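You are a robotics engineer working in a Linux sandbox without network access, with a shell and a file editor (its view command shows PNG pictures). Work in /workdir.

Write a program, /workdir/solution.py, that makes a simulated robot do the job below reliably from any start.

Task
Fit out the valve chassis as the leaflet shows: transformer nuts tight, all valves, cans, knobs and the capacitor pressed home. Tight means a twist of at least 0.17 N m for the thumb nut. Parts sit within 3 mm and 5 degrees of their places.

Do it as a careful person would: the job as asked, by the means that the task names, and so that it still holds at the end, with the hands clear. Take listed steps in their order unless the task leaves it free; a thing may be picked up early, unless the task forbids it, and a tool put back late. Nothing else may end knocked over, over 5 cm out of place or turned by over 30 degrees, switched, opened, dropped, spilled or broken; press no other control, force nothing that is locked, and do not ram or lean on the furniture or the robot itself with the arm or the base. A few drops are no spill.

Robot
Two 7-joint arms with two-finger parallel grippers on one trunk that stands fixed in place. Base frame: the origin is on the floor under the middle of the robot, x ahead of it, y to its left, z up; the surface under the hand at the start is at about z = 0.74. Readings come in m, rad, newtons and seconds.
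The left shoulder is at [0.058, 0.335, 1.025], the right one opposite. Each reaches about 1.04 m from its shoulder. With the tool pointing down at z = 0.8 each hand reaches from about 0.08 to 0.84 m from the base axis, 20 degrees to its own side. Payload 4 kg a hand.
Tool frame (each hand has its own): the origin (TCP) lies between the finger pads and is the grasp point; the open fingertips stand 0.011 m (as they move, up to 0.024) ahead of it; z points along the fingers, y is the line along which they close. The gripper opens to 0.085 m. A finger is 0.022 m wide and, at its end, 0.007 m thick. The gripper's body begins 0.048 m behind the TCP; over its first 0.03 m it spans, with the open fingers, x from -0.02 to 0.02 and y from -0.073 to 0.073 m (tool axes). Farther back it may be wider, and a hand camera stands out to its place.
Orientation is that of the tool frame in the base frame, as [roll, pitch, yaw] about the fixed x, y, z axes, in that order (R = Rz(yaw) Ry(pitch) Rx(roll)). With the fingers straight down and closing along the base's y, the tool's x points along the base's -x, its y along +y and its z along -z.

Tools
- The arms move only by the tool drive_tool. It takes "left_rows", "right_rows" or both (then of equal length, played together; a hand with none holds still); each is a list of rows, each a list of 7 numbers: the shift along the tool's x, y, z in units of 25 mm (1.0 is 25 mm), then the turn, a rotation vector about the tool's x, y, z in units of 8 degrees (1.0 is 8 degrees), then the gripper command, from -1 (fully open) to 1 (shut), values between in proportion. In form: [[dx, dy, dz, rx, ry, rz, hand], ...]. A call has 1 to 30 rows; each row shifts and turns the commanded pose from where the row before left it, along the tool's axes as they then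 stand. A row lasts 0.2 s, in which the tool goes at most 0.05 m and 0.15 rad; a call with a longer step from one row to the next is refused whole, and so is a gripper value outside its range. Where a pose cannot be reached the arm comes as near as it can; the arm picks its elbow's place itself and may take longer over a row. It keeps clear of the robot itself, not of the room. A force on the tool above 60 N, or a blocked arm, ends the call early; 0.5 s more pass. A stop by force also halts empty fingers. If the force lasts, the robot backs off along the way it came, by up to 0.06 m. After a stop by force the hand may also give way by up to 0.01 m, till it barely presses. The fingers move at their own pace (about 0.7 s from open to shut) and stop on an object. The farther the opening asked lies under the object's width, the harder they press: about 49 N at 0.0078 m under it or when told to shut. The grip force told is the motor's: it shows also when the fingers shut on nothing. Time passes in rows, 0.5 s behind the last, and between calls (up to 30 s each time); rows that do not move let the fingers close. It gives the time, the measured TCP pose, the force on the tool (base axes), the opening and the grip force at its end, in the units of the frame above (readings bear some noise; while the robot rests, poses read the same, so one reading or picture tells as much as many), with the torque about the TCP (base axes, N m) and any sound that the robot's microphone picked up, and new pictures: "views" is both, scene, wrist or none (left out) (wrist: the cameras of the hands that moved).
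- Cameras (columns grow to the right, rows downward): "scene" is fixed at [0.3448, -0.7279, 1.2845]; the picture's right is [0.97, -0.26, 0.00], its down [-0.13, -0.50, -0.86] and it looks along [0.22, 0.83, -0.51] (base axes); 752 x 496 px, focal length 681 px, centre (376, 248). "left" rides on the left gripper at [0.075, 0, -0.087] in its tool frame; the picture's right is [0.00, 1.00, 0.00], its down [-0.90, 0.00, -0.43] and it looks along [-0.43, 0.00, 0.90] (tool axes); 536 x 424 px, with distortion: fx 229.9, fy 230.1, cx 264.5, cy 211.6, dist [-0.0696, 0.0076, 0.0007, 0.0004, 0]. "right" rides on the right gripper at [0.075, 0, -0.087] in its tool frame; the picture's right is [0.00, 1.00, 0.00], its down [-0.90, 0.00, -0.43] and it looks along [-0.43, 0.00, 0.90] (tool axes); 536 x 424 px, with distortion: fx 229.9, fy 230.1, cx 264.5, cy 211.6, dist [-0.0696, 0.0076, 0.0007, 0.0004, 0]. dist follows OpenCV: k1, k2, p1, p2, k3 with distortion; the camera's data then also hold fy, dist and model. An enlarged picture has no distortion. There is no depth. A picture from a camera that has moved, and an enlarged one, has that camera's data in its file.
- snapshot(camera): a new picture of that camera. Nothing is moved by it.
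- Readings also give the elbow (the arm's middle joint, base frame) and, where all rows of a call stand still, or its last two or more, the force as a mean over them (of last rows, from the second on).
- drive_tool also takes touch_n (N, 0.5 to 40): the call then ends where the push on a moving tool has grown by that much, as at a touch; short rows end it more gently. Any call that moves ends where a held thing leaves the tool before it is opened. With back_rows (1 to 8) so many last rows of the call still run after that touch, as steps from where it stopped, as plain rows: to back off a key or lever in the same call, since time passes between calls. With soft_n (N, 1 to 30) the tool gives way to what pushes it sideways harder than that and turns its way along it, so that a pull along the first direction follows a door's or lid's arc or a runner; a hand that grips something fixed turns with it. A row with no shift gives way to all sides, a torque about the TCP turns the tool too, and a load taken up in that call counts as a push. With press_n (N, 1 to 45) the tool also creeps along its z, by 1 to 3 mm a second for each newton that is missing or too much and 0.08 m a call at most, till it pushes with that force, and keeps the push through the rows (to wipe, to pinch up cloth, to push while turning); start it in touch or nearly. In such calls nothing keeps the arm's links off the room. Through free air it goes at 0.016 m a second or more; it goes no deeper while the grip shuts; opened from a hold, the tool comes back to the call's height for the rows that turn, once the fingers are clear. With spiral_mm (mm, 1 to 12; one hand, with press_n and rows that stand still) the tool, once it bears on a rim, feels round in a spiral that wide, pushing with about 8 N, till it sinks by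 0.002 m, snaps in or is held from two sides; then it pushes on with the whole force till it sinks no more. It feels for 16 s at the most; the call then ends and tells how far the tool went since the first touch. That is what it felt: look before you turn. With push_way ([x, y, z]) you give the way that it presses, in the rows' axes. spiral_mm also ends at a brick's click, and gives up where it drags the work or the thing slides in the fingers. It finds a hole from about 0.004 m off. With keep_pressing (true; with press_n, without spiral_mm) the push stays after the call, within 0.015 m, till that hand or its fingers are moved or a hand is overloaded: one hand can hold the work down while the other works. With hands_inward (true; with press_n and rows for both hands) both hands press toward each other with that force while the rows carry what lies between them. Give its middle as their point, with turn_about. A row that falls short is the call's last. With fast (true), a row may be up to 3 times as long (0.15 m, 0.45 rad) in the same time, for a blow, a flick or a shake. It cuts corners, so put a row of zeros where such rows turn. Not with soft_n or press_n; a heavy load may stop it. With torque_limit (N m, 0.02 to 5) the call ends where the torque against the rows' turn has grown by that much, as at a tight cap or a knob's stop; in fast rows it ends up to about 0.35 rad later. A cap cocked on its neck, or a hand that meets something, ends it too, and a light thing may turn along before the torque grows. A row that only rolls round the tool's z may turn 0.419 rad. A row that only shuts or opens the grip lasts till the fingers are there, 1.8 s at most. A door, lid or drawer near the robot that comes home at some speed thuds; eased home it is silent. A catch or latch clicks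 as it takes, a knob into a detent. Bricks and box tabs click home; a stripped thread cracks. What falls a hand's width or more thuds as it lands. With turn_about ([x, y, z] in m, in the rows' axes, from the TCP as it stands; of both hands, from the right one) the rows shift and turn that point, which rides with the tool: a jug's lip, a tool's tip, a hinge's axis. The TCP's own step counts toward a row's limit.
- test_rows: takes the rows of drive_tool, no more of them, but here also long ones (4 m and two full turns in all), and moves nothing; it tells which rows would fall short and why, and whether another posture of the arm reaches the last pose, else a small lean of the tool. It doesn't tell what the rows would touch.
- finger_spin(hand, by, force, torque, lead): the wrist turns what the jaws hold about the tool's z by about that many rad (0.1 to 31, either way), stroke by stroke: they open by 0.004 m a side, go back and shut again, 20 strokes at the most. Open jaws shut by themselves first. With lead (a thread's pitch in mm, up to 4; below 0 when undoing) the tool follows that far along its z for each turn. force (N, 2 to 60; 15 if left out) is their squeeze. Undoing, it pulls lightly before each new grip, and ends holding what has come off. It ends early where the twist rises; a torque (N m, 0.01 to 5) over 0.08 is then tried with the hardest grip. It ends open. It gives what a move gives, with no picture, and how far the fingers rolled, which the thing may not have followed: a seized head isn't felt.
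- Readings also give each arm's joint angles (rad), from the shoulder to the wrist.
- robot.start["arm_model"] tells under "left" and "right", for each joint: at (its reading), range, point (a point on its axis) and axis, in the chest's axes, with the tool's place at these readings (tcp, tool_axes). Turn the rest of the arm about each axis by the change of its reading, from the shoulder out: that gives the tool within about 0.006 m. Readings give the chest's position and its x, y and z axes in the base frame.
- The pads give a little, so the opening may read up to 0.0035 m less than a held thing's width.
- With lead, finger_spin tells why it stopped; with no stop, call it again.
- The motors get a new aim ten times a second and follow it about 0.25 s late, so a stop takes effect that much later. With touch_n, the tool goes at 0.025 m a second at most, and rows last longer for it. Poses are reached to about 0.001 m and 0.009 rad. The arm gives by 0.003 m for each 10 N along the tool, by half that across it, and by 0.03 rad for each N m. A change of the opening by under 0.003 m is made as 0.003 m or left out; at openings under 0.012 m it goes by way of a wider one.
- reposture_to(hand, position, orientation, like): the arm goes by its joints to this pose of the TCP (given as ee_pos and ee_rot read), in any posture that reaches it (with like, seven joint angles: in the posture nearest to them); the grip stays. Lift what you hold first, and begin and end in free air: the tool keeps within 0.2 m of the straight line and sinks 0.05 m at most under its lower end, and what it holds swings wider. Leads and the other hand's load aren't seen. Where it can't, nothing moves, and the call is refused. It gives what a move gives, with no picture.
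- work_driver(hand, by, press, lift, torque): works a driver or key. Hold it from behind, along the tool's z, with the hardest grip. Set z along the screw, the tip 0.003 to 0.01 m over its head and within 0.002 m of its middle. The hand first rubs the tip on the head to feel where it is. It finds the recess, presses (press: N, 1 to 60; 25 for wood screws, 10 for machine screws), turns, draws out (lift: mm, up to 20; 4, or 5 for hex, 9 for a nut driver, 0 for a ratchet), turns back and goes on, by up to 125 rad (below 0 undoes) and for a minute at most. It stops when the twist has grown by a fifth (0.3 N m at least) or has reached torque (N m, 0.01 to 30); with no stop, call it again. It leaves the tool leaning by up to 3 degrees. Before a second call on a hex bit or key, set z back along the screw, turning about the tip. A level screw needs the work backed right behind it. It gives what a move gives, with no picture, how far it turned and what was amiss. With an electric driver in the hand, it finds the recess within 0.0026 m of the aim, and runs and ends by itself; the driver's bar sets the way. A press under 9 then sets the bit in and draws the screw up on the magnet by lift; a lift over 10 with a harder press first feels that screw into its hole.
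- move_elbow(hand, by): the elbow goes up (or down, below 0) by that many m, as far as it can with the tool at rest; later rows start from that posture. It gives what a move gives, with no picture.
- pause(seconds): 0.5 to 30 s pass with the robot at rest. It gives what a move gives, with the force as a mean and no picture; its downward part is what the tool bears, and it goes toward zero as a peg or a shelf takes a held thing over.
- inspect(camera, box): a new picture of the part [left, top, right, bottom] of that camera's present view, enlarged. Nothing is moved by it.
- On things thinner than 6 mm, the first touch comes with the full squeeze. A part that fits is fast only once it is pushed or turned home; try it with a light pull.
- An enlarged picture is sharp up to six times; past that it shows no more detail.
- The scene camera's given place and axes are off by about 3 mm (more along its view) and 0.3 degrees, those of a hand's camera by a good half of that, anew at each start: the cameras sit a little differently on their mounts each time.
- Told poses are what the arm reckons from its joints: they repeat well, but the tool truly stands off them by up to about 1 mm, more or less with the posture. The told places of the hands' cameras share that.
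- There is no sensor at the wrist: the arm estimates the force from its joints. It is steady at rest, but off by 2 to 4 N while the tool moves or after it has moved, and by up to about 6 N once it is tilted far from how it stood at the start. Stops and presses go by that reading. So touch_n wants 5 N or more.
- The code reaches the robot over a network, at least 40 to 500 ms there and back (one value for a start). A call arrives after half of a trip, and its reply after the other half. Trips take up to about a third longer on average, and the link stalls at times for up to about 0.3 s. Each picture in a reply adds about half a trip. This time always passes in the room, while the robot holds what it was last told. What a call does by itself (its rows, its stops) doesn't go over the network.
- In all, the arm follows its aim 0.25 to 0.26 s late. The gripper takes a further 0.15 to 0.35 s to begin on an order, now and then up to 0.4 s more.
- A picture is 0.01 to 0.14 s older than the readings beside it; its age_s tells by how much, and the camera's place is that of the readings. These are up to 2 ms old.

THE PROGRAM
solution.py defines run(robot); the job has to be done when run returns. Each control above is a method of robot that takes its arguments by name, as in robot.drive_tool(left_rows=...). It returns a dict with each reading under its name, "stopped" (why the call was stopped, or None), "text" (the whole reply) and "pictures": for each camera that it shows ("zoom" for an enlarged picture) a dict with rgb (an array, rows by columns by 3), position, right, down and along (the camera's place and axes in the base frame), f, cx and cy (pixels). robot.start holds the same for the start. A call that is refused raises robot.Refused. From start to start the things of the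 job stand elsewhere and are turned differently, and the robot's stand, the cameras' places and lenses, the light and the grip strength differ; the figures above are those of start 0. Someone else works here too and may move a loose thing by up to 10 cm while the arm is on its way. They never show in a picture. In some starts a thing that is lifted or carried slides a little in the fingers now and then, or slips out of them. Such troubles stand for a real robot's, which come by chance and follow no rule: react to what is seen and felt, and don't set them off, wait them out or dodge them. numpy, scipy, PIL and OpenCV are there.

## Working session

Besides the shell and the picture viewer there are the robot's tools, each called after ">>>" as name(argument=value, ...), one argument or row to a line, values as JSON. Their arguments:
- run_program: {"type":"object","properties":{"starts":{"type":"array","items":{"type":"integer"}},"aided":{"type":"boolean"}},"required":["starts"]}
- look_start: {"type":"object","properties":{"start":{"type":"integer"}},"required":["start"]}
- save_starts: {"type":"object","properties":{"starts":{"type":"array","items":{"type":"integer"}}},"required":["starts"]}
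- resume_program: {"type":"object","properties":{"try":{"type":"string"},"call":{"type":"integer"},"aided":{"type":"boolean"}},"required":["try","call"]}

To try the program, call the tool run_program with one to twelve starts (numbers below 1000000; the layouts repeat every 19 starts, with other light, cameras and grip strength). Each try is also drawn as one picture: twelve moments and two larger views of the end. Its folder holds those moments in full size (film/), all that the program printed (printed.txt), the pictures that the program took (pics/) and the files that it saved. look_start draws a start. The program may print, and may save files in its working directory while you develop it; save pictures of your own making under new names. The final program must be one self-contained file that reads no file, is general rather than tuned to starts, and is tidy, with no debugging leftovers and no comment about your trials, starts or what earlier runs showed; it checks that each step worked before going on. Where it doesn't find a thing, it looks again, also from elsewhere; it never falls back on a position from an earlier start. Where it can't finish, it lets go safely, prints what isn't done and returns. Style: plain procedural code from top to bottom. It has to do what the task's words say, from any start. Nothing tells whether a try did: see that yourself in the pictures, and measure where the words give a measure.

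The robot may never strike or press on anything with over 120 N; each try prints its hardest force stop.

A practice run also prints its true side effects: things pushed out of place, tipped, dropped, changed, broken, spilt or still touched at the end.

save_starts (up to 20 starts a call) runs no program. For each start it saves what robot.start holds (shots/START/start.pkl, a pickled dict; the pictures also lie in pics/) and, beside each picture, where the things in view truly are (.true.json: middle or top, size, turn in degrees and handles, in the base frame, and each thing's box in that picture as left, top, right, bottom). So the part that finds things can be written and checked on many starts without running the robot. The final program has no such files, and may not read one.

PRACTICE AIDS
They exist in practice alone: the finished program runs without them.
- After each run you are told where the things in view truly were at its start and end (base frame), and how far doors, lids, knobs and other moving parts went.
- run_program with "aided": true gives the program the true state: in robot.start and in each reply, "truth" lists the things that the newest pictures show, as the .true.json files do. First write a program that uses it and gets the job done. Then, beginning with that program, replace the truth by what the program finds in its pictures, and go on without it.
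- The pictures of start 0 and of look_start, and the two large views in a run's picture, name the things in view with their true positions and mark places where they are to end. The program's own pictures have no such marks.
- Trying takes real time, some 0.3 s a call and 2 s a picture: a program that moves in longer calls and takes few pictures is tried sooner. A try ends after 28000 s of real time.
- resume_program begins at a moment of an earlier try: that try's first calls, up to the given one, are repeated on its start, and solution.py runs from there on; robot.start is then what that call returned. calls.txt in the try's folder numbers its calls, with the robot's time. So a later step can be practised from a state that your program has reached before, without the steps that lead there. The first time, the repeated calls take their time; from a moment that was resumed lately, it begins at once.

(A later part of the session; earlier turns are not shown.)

View /workdir/tmp/m.png

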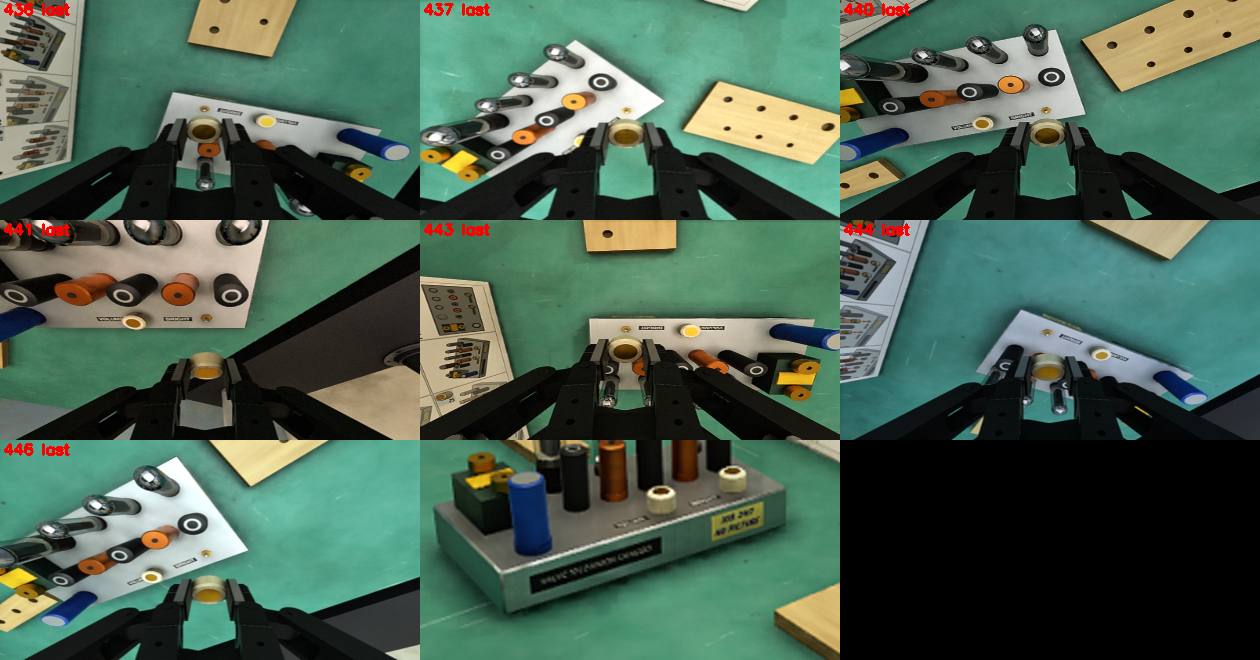

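```bash
cd /workdir && sed -n 1,520p solution.py
```

```text
"""Fit out the valve chassis in the leaflet's order."""
from contextlib import suppress
from functools import cache
from itertools import combinations, groupby, islice, product
from types import SimpleNamespace

import cv2
import numpy as np
from scipy.optimize import least_squares, milp
from scipy.spatial.transform import Rotation

HANDS = ("left", "right")
OTHER = {"left": "right", "right": "left"}
SIDE = {"left": 1.0, "right": -1.0}
UP, HALF_TURN = np.array([0.0, 0.0, 1.0]), np.diag([1.0, -1.0, -1.0])
TABLE, FAR_EDGE = 0.74, 0.97
FULL_OPEN = 0.085
MAT = np.array([80.0, 140.0, 118.0])
CAMERA_AT = np.array([0.075, 0.0, -0.087])
CAMERA_AXES = np.array([[0.0, -0.903, -0.43], [1.0, 0.0, 0.0], [0.0, -0.43, 0.903]])
PICTURE_SIZE, FOCAL = np.array([536, 424]), 230
SHOULDER = {hand: np.array([0.058, 0.335 * SIDE[hand], 1.025]) for hand in HANDS}
UPPER_ARM, FOREARM, WRIST_BACK = 0.4208, 0.3143, 0.3095
MAX_STRETCH, LOADED_STRETCH = 0.732, 0.705
USUAL_JOINTS = [0.0, 0.45, 0.0, 1.35, 0.0, 1.35, 0.0]
LEAST_JOINTS, MOST_JOINTS = [-1.7, 0.0, -1.7, 0.0, -2.3, -0.5, -3.0], [1.7, 1.5, 1.7, 2.6, 2.3, 2.02, 3.0]
ARM_STIFFNESS, SIDE_STIFFNESS, PRESS_SLANT, GRIP_SHARE = 1500, 3000, 0.33, 0.66
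DETOUR, LOOK_SLACK = 12.0, 0.1


class Trouble(Exception):
    """A step did not work out as it should."""


# ---------------------------------------------------------------- geometry

def unit(v):
    v = np.asarray(v, float)
    return v / np.linalg.norm(v)


def turn(vector):
    """Rotation matrix of a rotation vector."""
    x, y, z = vector
    angle = np.sqrt(x * x + y * y + z * z)
    if angle < 1e-12:
        return np.eye(3)
    k = np.array([[0, -z, y], [z, 0, -x], [-y, x, 0]]) / angle
    return np.eye(3) + np.sin(angle) * k + (1 - np.cos(angle)) * k @ k


def turn_vector(matrix):
    return Rotation.from_matrix(matrix).as_rotvec()


def yawed(angle):
    return turn([0.0, 0.0, angle])


def heading(angle):
    return np.array([np.cos(angle), np.sin(angle), 0.0])


def swing(a, b):
    """Rotation vector of the shortest turn from direction a to direction b."""
    axis = np.cross(a, b)
    size = np.linalg.norm(axis)
    return axis * (np.arctan2(size, a @ b) / size) if size > 1e-9 else np.zeros(3)


def tool_axes(camera_side, pointing):
    """Tool orientation with the fingers along `pointing` and the camera toward `camera_side`."""
    z = unit(pointing)
    x = unit(camera_side - z * (camera_side @ z))
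    return np.column_stack([x, np.cross(z, x), z])


def tip_ahead(opening):
    """How far the fingertips stand ahead of the TCP at this opening."""
    return np.sqrt(0.0575 ** 2 - (opening / 2 - 0.0057) ** 2) - 0.033


def lowest_tip(axes):
    """The point, in the tool frame, with which the shut fingers first touch a level surface."""
    return np.array([-0.011 * np.clip(axes[2, 0] / 0.1, -1, 1), 0, tip_ahead(0.0)])


# ---------------------------------------------------------------- what the things look like (mm, RGB)

def features(rgb):
    """Colours as two hue values and a brightness, all zero on the bench mat."""
    def raw(colour):
        red, green, blue = np.moveaxis(np.asarray(colour, np.float32), -1, 0)
        total = red + green + blue + 30
        return np.stack([10 * (red - green) / total, 10 * (blue - green) / total, np.log(total)], -1)
    return raw(rgb) - raw(MAT)


def band(low, high, radius, colour, at=(0, 0), taper=1.0, glass=0.0):
    """A round piece of a shape, from `low` to `high` along the shape's axis.

    With `glass` it takes on the hue of what lies under it, and that share of its brightness."""
    angles = np.arange(12) * np.pi / 6
    return prism(low, high, 1.02 * radius * np.column_stack([np.cos(angles), np.sin(angles)]), colour, at, taper, glass)


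def block(low, high, size, colour, at=(0, 0)):
    corners = np.tile([[1, 1], [-1, 1], [-1, -1], [1, -1]], (3, 1))
    return prism(low, high, corners * size / 2, colour, at, 1.0, 0.0)


def prism(low, high, outline, colour, at, taper, glass):
    points = np.column_stack([np.vstack([outline, outline * taper]) + at, np.repeat([low, high], 12)])
    return points, [*features(colour).tolist(), 1.0], glass


def shape(pieces, length, radius=0.0, count=0, pins=0.0, dome=0.0):
    """A kind of thing. Its frame lies at the middle of its length, with z from its base to its top."""
    points = (np.array([piece[0] for piece in pieces]) - [0, 0, length / 2]) / 1000
    return SimpleNamespace(points=points, colours=np.array([piece[1] for piece in pieces]),
                           glass=np.array([piece[2] for piece in pieces]),
                           length=length / 1000, radius=radius / 1000, count=count, pins=pins / 1000, dome=dome / 1000)


def valve(length, radius, count, pins, base, base_colour):
    tint, dome = (31, 59, 47), length - 0.6 * radius
    return shape([band(base, dome, radius, tint, glass=1.8),
                  band(dome, length, 0.9 * radius, tint, taper=0.5, glass=1.0),
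                  band(0, 6.5, pins, (95, 115, 105)),
                  band(6.5, base, radius, base_colour),
                  band(base, dome, 0.7 * radius, (62, 68, 62)),
                  band(dome, length - 1.5, 0.75 * radius, (62, 73, 66), taper=0.5)],
                 length, radius, count, pins, dome=radius)


def standing_valve(length, radius, base):
    equator = length - radius
    return shape([band(6.5, base, radius, (12, 26, 20), glass=0.5),
                  band(base, equator, radius, (52, 96, 79), glass=0.5),
                  band(base, equator, 0.62 * radius, (24, 48, 39), glass=0.5),
                  band(equator - 0.25 * radius, equator + 0.25 * radius, 0.97 * radius, (42, 62, 57)),
                  band(equator + 0.25 * radius, equator + 0.35 * radius, 0.75 * radius, (100, 100, 103)),
                  band(equator + 0.4 * radius, equator + 0.5 * radius, 0.27 * radius, (195, 195, 200))], length)


def transformer(side, face):
    size = SIZES["transformer"]
    return shape([block(0.2, 35, size, side), block(0.1, 0.2, size, face), block(35, 35.1, size, face),
                  block(35.1, 37, (44, 24), YELLOW),
                  *[band(low, low + 0.1, 3.8, BLACK, (0, y)) for low in (0, 35.1) for y in (-26, 26)]], 37, 26, 1)


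def nut(collar, side, face):
    return shape([band(0, 0.1, 4, BORE), band(0.1, 0.2, 7, face), band(0.2, 5, 7, collar), band(5, 5.1, 12.4, face),
                  band(5.1, 15.8, 12.4, side), band(15.8, 15.9, 12.4, face), band(15.9, 16, 3, BORE)], 16, 12.6, 2)


def knob(side, face, inlay):
    return shape([band(0, 0.1, 3.3, BORE), band(0.1, 0.2, 12.8, face), band(0.2, 16, 12.8, side),
                  band(16, 17.9, 12.8, face, taper=0.86), band(17.9, 18, 8, inlay)], 18, 12.8, 2)


def rack(size, holes):
    return shape([block(0, 15, size, RACK_SIDE), block(15, 15.1, size, WOOD),
                  *[band(15.1, 15.2, radius, (85, 65, 45), (x, y)) for x, y, radius in holes]], 15)


BLACK, YELLOW, CREAM, STEEL = (12, 15, 12), (210, 175, 50), (225, 220, 187), (115, 119, 115)
BRASS, WOOD, ALUMINIUM, BLUE = (180, 148, 36), (225, 190, 120), (196, 198, 194), (29, 63, 130)
RACK_SIDE, CHASSIS_SIDE, BORE, COPPER = (66, 57, 26), (43, 68, 56), (40, 35, 15), (215, 130, 50)
BACKDROPS = np.column_stack([features([MAT, WOOD, ALUMINIUM]), np.zeros(3)])
PLATE, RING_TOP, PLATE_SIZE = 45, 54, (298, 158)
STUDS, SHAFTS, LABELS = ((-108, 0), (-108, 52)), ((20, -57), (100, -57)), ((-14, -60), (66.5, -60))
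SOCKETS = {"capacitor": (16.4, 10.6, (58, 85, 165), [(-108, -54)]),
           "large valve": (16.9, 11.2, (55, 55, 53), [(-38, 52)]),
           "tall valve": (11.9, 7.8, (95, 67, 55), [(20, 52), (70, 52), (120, 52)]),
           "small valve": (10.2, 5.3, (200, 198, 186), [(-40, -2), (40, -2), (120, -2)]),
           "coil can": (13.4, 9.2, (195, 115, 50), [(0, -2), (80, -2)])}
RINGS = [(at, outer, inner, colour) for outer, inner, colour, places in SOCKETS.values() for at in places]
RACK_HOLES = {"small rack": [(-65, 0, 8), (-5, 0, 8), (60, 0, 9.5)],
              "large rack": [(-55, 30, 5.5), (0, 30, 5.5), (55, 30, 5.5),
                             (-85, -30, 10), (-25, -30, 6.8), (30, -30, 6.8), (85, -30, 6.8)]}
LANDMARKS = ([(*at, RING_TOP) for at, *_ in RINGS] + [(*at, PLATE) for at in SHAFTS + LABELS]
             + [(x * PLATE_SIZE[0] / 2, y * PLATE_SIZE[1] / 2, PLATE) for x in (-1, 1) for y in (-1, 1)])
LEAFLET_WIDTH, LEAFLET_SLANT, LEAFLET_LEAN = 0.411, 0.3, np.radians(30)
FLAT_PARTS, CANS = ("transformer", "nut", "knob"), ("capacitor", "screening can", "coil can")
USUAL_FIT = {"small valve": 0.72, "tall valve": 0.74, "large valve": 0.73, "screening can": 0.76}
SIZES = {"chassis": (300, 160), "small rack": (190, 60), "large rack": (230, 120), "transformer": (52, 72)}
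EASEL = np.array([[x, y, z] for x, z in [(0, 0), (150, 260), (200, 0)] * 4 for y in (-205, 205)])
SHAPES = {
    "chassis": shape([block(0, PLATE, SIZES["chassis"], CHASSIS_SIDE), block(PLATE, PLATE + 0.1, PLATE_SIZE, ALUMINIUM),
                      *[block(PLATE + 0.1, PLATE + 0.2, (34, 8), (110, 110, 108), at) for at in LABELS],
                      *[band(PLATE, RING_TOP, outer, colour, at) for at, outer, inner, colour in RINGS],
                      *[band(RING_TOP, RING_TOP + 0.1, inner, (42, 36, 32), at) for at, outer, inner, colour in RINGS],
                      *[band(PLATE, 91, 2.5, STEEL, at) for at in STUDS],
                      *[band(PLATE, 48, 6.5, YELLOW, at) for at in SHAFTS],
                      *[band(48, 60.5, 3, STEEL, at) for at in SHAFTS]], 0),
    "leaflet": shape([(EASEL, [*features((175, 172, 165)).tolist(), 1.0], 0.0)], 0),
    "small rack": rack(SIZES["small rack"], RACK_HOLES["small rack"]),
    "large rack": rack(SIZES["large rack"], RACK_HOLES["large rack"]),
    "transformer": transformer((52, 72, 55), (12, 27, 18)),
    "nut": nut((150, 120, 30), (150, 128, 35), (60, 75, 20)),
    "capacitor": shape([band(0, 6.5, 7, (65, 105, 90)), band(6.5, 64.5, 15.5, BLUE), band(64.5, 65, 13, (35, 65, 56))],
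                       65, 15.5, 1, 8),
    "large valve": valve(89, 15.5, 1, 9, 26, (60, 44, 37)),
    "tall valve": valve(73, 11, 3, 6, 10, (130, 152, 140)),
    "small valve": valve(51, 9.5, 3, 5, 10, (130, 152, 140)),
    "screening can": shape([band(0, 0.1, 11, BLACK), band(0.1, 58, 13, (31, 37, 35)),
                            band(58, 58.9, 7, (130, 140, 132)), band(58.9, 59, 4, BLACK)], 59, 13, 3),
    "coil can": shape([band(0, 6.5, 6, (65, 105, 85)), band(6.5, 54.5, 13, (105, 66, 23)), band(54.5, 56, 3, BLACK)],
                      56, 13, 2, 7),
    "knob": knob((190, 186, 150), (160, 155, 120), (45, 58, 18)),
}
# Seen from above, a standing part's side is dim or mirrors what it stands on, and its top mirrors the lamps.
STANDING = {
    "transformer": transformer((12, 27, 18), (52, 72, 55)),
    "nut": nut((150, 105, 20), (50, 62, 22), BRASS),
    "capacitor": shape([band(6.4, 6.5, 15.5, (44, 76, 155)), band(6.5, 64.5, 15.5, (11, 44, 84), glass=0.5),
                        band(64.5, 65, 13, (175, 175, 180))], 65),
    "large valve": standing_valve(89, 15.5, 26),
    "tall valve": standing_valve(73, 11, 10),
    "small valve": standing_valve(51, 9.5, 10),
    "screening can": shape([band(-0.2, -0.1, 11, (4, 4, 4)), band(-0.1, 0, 13, (62, 71, 66)),
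                            band(0, 58, 13, (19, 46, 36), glass=1.0), band(58, 58.1, 13, (51, 54, 52)),
                            band(58.1, 58.9, 6.7, (212, 215, 215)), band(58.9, 59, 4.2, (65, 65, 65))], 59),
    "coil can": shape([band(6.4, 6.5, 13, COPPER), band(6.5, 54.5, 13, (48, 48, 22), glass=1.0),
                       band(54.5, 54.6, 13, COPPER), band(54.6, 56, 3, (80, 72, 58))], 56),
    "knob": knob((107, 115, 86), CREAM, YELLOW),
}
PARTS = [kind for kind, model in SHAPES.items() if model.count]

# The leaflet's steps: each kind with its places on the chassis and the height of its base there.
LEAFLET = [("transformer", [(-108, 26)], PLATE),
           ("nut", STUDS, 80),
           *[(kind, SOCKETS[kind][3], 47.5) for kind in ("capacitor", "large valve", "tall valve", "small valve")],
           ("screening can", SOCKETS["small valve"][3], 46.5),
           ("coil can", SOCKETS["coil can"][3], 47.5),
           ("knob", SHAFTS, 50)]
STEPS = [(kind, (*at, base + 500 * SHAPES[kind].length)) for kind, places, base in LEAFLET for at in places]


def thing(kind, centre, axes):
    return SimpleNamespace(kind=kind, centre=np.array(centre, float), axes=axes, fit=-1.0)


def spot_on(item, x, y, z):
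    """A point given in mm in a thing's frame."""
    return item.centre + np.array([x, y, z]).T @ item.axes.T / 1000


def half_height(kind, axes):
    """How far a part that is turned like this reaches up and down from its middle."""
    model = SHAPES[kind]
    if kind in SIZES:
        return np.abs(axes[2]) @ [*SIZES[kind], 1000 * model.length] / 2000
    return model.radius * np.hypot(*axes[:2, 2]) + model.length / 2 * abs(axes[2, 2])


def solids_of(item):
    """A thing as boxes (three half sizes) and cylinders (radius and half length), each with its centre and axes."""
    model = SHAPES[item.kind]
    if item.kind == "chassis":
        posts = [(at, outer, RING_TOP) for at, outer, *_ in RINGS]
        posts += [(at, 2.5, 91) for at in STUDS] + [(at, 3, 60.5) for at in SHAFTS]
        box = spot_on(item, 0, 0, PLATE / 2), item.axes, np.array([*SIZES["chassis"], PLATE]) / 2000
        return [box] + [(spot_on(item, *at, top / 2), item.axes, np.array([radius, top / 2]) / 1000)
                        for at, radius, top in posts]
    if item.kind == "leaflet":
        axes, half = item.axes @ turn([0, LEAFLET_LEAN, 0]), np.array([0.3, LEAFLET_WIDTH + 0.01, LEAFLET_SLANT]) / 2
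        return [(item.centre + axes @ (half * [1, 0, 1]), axes, half)]
    if item.kind in SIZES:
        return [(item.centre, item.axes, np.array([*SIZES[item.kind], 1000 * model.length]) / 2000)]
    return [(item.centre, item.axes, np.array([model.radius, model.length / 2]))]


def clearance(points, solids):
    """The least distance of these points from the solids; below 0 inside one."""
    least = 1.0
    for centre, axes, half in solids:
        local = np.abs((points - centre) @ axes)
        if len(half) == 2:
            local = np.column_stack([np.hypot(local[:, 0], local[:, 1]), local[:, 2]])
        beyond = local - half
        least = min(least, (np.linalg.norm(np.maximum(beyond, 0), axis=1) + np.minimum(beyond.max(1), 0)).min())
    return least


# ---------------------------------------------------------------- arms

def pose_of(job, hand):
    return np.array(job.now[hand + "_ee_pos"]), Rotation.from_euler("xyz", job.now[hand + "_ee_rot"]).as_matrix()


def apart(a, b):
    """The distance and the angle between two poses."""
    return np.linalg.norm(a[0] - b[0]), np.arccos(np.clip((np.trace(a[1].T @ b[1]) - 1) / 2, -1, 1))


def alike(a, b, distance, angle):
    """Whether two poses lie within this distance and angle of each other."""
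    return np.less(apart(a, b), (distance, angle)).all()


def shifted(pose, by):
    return pose[0] + by, pose[1]


def backed_off(pose, distance):
    return shifted(pose, -distance * pose[1][:, 2])


def posture(hand, pose):
    """Stretch, wrist bend, wrist roll and forward tilt of the upper arm at a pose, with the elbow uppermost."""
    reach = pose[0] - WRIST_BACK * pose[1][:, 2] - SHOULDER[hand]
    stretch = np.linalg.norm(reach)
    line, span = reach / stretch, min(max(stretch, 0.12), UPPER_ARM + FOREARM - 1e-4)
    along = (UPPER_ARM ** 2 - FOREARM ** 2 + span ** 2) / (2 * span)
    elbow = along * line + np.sqrt(UPPER_ARM ** 2 - along ** 2) * unit(UP - line * line[2])
    x, y, z = unit(reach - elbow) @ pose[1]
    return stretch, np.arctan2(np.hypot(x, y), z), np.arctan2(-y, x), np.arccos(line[2]) - np.arccos(along / UPPER_ARM)


def off_trunk(hand, pose):
    """How far the wrist keeps from the trunk's middle and from the other shoulder."""
    x, y, _ = backed_off(pose, WRIST_BACK)[0]
    return np.hypot(x - SHOULDER[hand][0], max(y * SIDE[hand], 0))


def strain(hand, *poses):
    """0 for easy poses, growing toward the arm's limits; above 1 they are not to be used."""
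    limits = [max((stretch - 0.68) / (MAX_STRETCH - 0.68), (0.34 - stretch) / 0.06, (bend - 1.7) / 0.25,
                  (0.7 - bend) / 0.35, (abs(roll) - 2.4) / 0.45, (0.38 - tilt) / 0.2)
              for stretch, bend, roll, tilt in (posture(hand, pose) for pose in poses)]
    return max(0.0, *limits, *[(0.22 - off_trunk(hand, pose)) / 0.06 for pose in poses])


def within_reach(hand, pose, kind=None):
    """The pose, drawn in toward the shoulder if the arm, holding a part of this kind, would be overstretched."""
    reach = pose[0] - WRIST_BACK * pose[1][:, 2] - SHOULDER[hand]
    most = LOADED_STRETCH if kind == "transformer" else MAX_STRETCH
    share = min(1.0, np.sqrt(most ** 2 - reach[2] ** 2) / np.linalg.norm(reach[:2]))
    return shifted(pose, (share - 1) * reach * [1, 1, 0])


@cache
def gripper_points(opening):
    """Points all over the hand at this opening, in the tool frame: one half as boxes with a spacing, then mirrored."""
    gap, tip = 500 * opening, 1000 * tip_ahead(opening)
    boxes = [(-11, 11, gap, gap + 7, tip - 4, tip, 6),
             *[(-11, 11, gap, gap + 10.4 + 0.4 * back, tip - back, tip - back, 7) for back in (7, 13, 20, 27, 34)],
             (-15, 15, gap + 7, gap + 28, tip - 46, tip - 39, 10), (-18, 18, gap + 10, 0.7 * gap + 40, -37, -37, 12),
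             (-20, 20, 0, 0.4 * gap + 53, -52, -52, 14), (-20, 20, 0, 73, -75, -75, 14),
             (-55, 100, 0, 18, -83, -83, 18), (-55, 100, 0, 38, -120, -100, 26),
             (-45, 80, 0, 48, -170, -140, 32), (-45, 45, 0, 45, -330, -220, 55)]
    points = []
    for *bounds, spacing in boxes:
        points += product(*[np.linspace(low, high, int(np.ceil((high - low) / spacing)) + 1)
                            for low, high in np.reshape(bounds, (3, 2))])
    return np.vstack([points, np.multiply(points, [1, -1, 1])]) / 1000


def hand_points(pose, opening, hold=None):
    """Points all over the hand, and over what it holds, in the base frame."""
    points = gripper_points(round(opening, 3))
    if hold:
        points = np.vstack([points, hold.centre + SHAPES[hold.kind].points.reshape(-1, 3)[::3] @ hold.axes.T])
    return pose[0] + points @ pose[1].T


def hand_solids(job, hand, pose):
    """A hand at a pose, with what it holds, as solids."""
    boxes = [((0, 0, -5), (15, 500 * job.now[hand + "_width"] + 28, 29)), ((0, 0, -55), (20, 73, 25)),
             ((22, 0, -125), (78, 48, 45)), ((0, 0, -250), (45, 80))]
    solids = [(pose[0] + pose[1] @ centre / 1000, pose[1], np.array(half) / 1000) for centre, half in boxes]
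    return solids + (solids_of(carried(job.hold[hand], pose)) if job.hold[hand] else [])


def obstacles(job, without=None):
    """The solids of all that is known to stand on or round the bench."""
    wall = np.array([0.6, job.wall + 0.5, 1.0]), np.eye(3), np.array([1.0, 0.5, 1.0])
    clutter = np.array([FAR_EDGE + 0.5, 0.0, TABLE]), np.eye(3), np.array([0.5, 1.0, 0.08])
    items = [item for item in fixtures(job) + job.loose if item is not without]
    return [wall, clutter] + [solid for item in items for solid in solids_of(item)]


def room_at(solids, poses, opening, hold=None):
    """The least gap between a hand at these poses and the solids or the bench."""
    points = np.vstack([hand_points(pose, opening, hold) for pose in poses])
    return min(clearance(points, solids), points[:, 2].min() - TABLE)


def line_to(start, goal, step=0.045):
    """Poses, a row apart, along a straight line."""
    distance, angle = apart(start, goal)
    spin = turn_vector(goal[1] @ start[1].T)
    count = int(np.ceil(max(distance / step, angle / 0.13, 1)))
    return [(start[0] + (goal[0] - start[0]) * share, turn(spin * share) @ start[1])
            for share in np.arange(1, count + 1) / count]


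def arc_to(hand, start, goal, roll):
    """Poses, a row apart, with the wrist going straight and rolling, from `roll` on, the way round that it can."""
    lean = swing(start[1][:, 2], goal[1][:, 2])
    twist = turn_vector((turn(lean) @ start[1]).T @ goal[1])[2]
    wrist, last_wrist = backed_off(start, WRIST_BACK)[0], backed_off(goal, WRIST_BACK)[0]

    def at(share):
        axes = turn(lean * share) @ start[1] @ yawed(twist * share)
        return wrist + (last_wrist - wrist) * share + WRIST_BACK * axes[:, 2], axes

    rolls = np.unwrap([roll] + [posture(hand, at(share))[2] for share in np.linspace(0, 1, 9)])
    twist -= 2 * np.pi * np.round(rolls[-1] / (2 * np.pi))
    fine = [at(share) for share in np.linspace(0, 1, 21)]
    count = int(np.ceil(max(1, *(20 * max(np.divide(apart(a, b), (0.047, 0.14))) for a, b in zip(fine, fine[1:])))))
    return [at(share) for share in np.arange(1, count + 1) / count]


def route(job, hand, goal, other_pose):
    """The lowest way to a pose that keeps the hand and its load clear of everything, the other hand included."""
    start, hold = job.aim[hand], job.hold[hand]
    solids = obstacles(job) + hand_solids(job, OTHER[hand], other_pose)
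    opening = max(job.now[hand + "_width"], job.opening[hand])
    roll = SIDE[hand] * job.now[hand + "_joint angles"][6]
    lowest, highest = sorted((start[0][2], goal[0][2]))
    ways = []
    for back, aside in ((0, 0), (0.08, 0), (0, 0.06), (0.16, 0), (0.08, 0.12)):
        for height in (lowest, *(highest + np.array([0, 0.025, 0.05, 0.08, 0.12]))):
            lifts = [np.array([-back * (pose[0][0] > 0.6), aside * SIDE[hand], max(height - pose[0][2], 0)])
                     for pose in (start, goal)]
            first, last = (within_reach(hand, shifted(pose, lift), hold and hold.kind) if lift.any() else pose
                           for pose, lift in zip((start, goal), lifts))
            across = arc_to(hand, first, last, roll)
            path = line_to(start, first) * (first is not start) + across + line_to(last, goal) * (last is not goal)
            checked = [pose for a, b in zip([start] + path, path) for pose in line_to(a, b, 0.024)
                       if min(np.linalg.norm((pose[0] - end[0])[:2]) for end in (start, goal)) > 0.003]
            ways.append((room_at(solids, [first, last] + checked, opening, hold), path))
            if ways[-1][0] > 0.013:
                return path
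    return max(ways, key=lambda way: way[0])[1]


def rows_along(start, poses, opening):
    """Poses as the rows of drive_tool."""
    grip = float(np.clip(1 - 2 * opening / FULL_OPEN, -1, 1))
    rows = []
    for (position, axes), (next_position, next_axes) in zip([start] + poses, poses):
        shift, spin = (next_position - position) @ axes / 0.025, turn_vector(axes.T @ next_axes) / np.radians(8)
        rows.append([*shift.tolist(), *spin.tolist(), grip])
    return rows


def padded(paths):
    count = max(len(poses) for poses in paths.values())
    return {hand: poses + poses[-1:] * (count - len(poses)) for hand, poses in paths.items()}


def drive(job, paths, **options):
    """Run one hand, or both together, through lists of poses. Tells why they stopped early, if they did."""
    paths = padded(paths)
    rows = {hand + "_rows": rows_along(job.aim[hand], poses, job.opening[hand]) for hand, poses in paths.items()}
    for first in range(0, max(map(len, rows.values())), 30):
        batch = {name: each[first:first + 30] for name, each in rows.items()}
        job.now = job.robot.drive_tool(**batch, views="none", **options)
        if job.now["stopped"]:
            break
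    for hand, poses in paths.items():
        measured = pose_of(job, hand)
        distance, angle = apart(poses[-1], measured)
        trust = 1.0 if job.now["stopped"] or "press_n" in options or distance > 0.0025 or angle > 0.02 else 0.3
        job.aim[hand] = (poses[-1][0] + trust * (measured[0] - poses[-1][0]),
                         turn(trust * turn_vector(measured[1] @ poses[-1][1].T)) @ poses[-1][1])
    for hand, hold in job.hold.items():
        if hold and (job.now[hand + "_width"] < 0.008 or "left the tool" in (job.now["stopped"] or "")):
            job.hold[hand] = None
            raise Trouble(f"the {hold.kind} slipped out of the fingers")
    return job.now["stopped"]


def glide(job, hand, goal, **options):
    """A short straight move; in small steps where it is to end at a touch."""
    return drive(job, {hand: line_to(job.aim[hand], goal, 0.005 if "touch_n" in options else 0.045)}, **options)


def would_meet(job, paths):
    """Whether the two hands would come close to each other if they went their ways together."""
    left, right = padded(paths).values()
    first, second = paths
    return any(clearance(hand_points(a, FULL_OPEN, job.hold[first]), hand_solids(job, second, b)) < 0.03
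               for a, b in zip(left[2:-1], right[2:-1]))


def parked(job, hand):
    """A pose out of the other hand's way; on the left it has to keep off the wall."""
    aside = min(job.wall - 0.21, 0.55) if hand == "left" else -0.46
    return np.array([0.44, aside, 0.98]), tool_axes(heading(0), -UP)


def tangled(job, hand):
    joints = np.array(job.now[hand + "_joint angles"])
    return ((joints < LEAST_JOINTS) | (joints > MOST_JOINTS)).any()


def tool_at(job, hand, joints):
    """The tool's pose at these joint angles."""
    model, chest = job.robot.start["arm_model"][hand], np.transpose(job.robot.start["chest axes"])
    position, axes = np.array(model["tcp"]), np.transpose(model["tool_axes"])
    for point, axis, angle in reversed(list(zip(model["point"], model["axis"], joints - model["at"]))):
        spin = turn(angle * np.array(axis))
        position, axes = point + spin @ (position - point), spin @ axes
    return job.robot.start["chest position"] + chest @ position, chest @ axes


def untangle(job, hand):
    """Bring an arm whose shoulder or wrist has swung over back to its usual posture, in stages, high over the bench."""
    if tangled(job, hand):
        drive(job, {hand: route(job, hand, shifted(parked(job, hand), 0.02 * UP), job.aim[OTHER[hand]])})
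    if tangled(job, hand):
        for joints in np.linspace(job.now[hand + "_joint angles"], USUAL_JOINTS, 5)[1:]:
            position, axes = tool_at(job, hand, joints)
            with suppress(job.robot.Refused):
```

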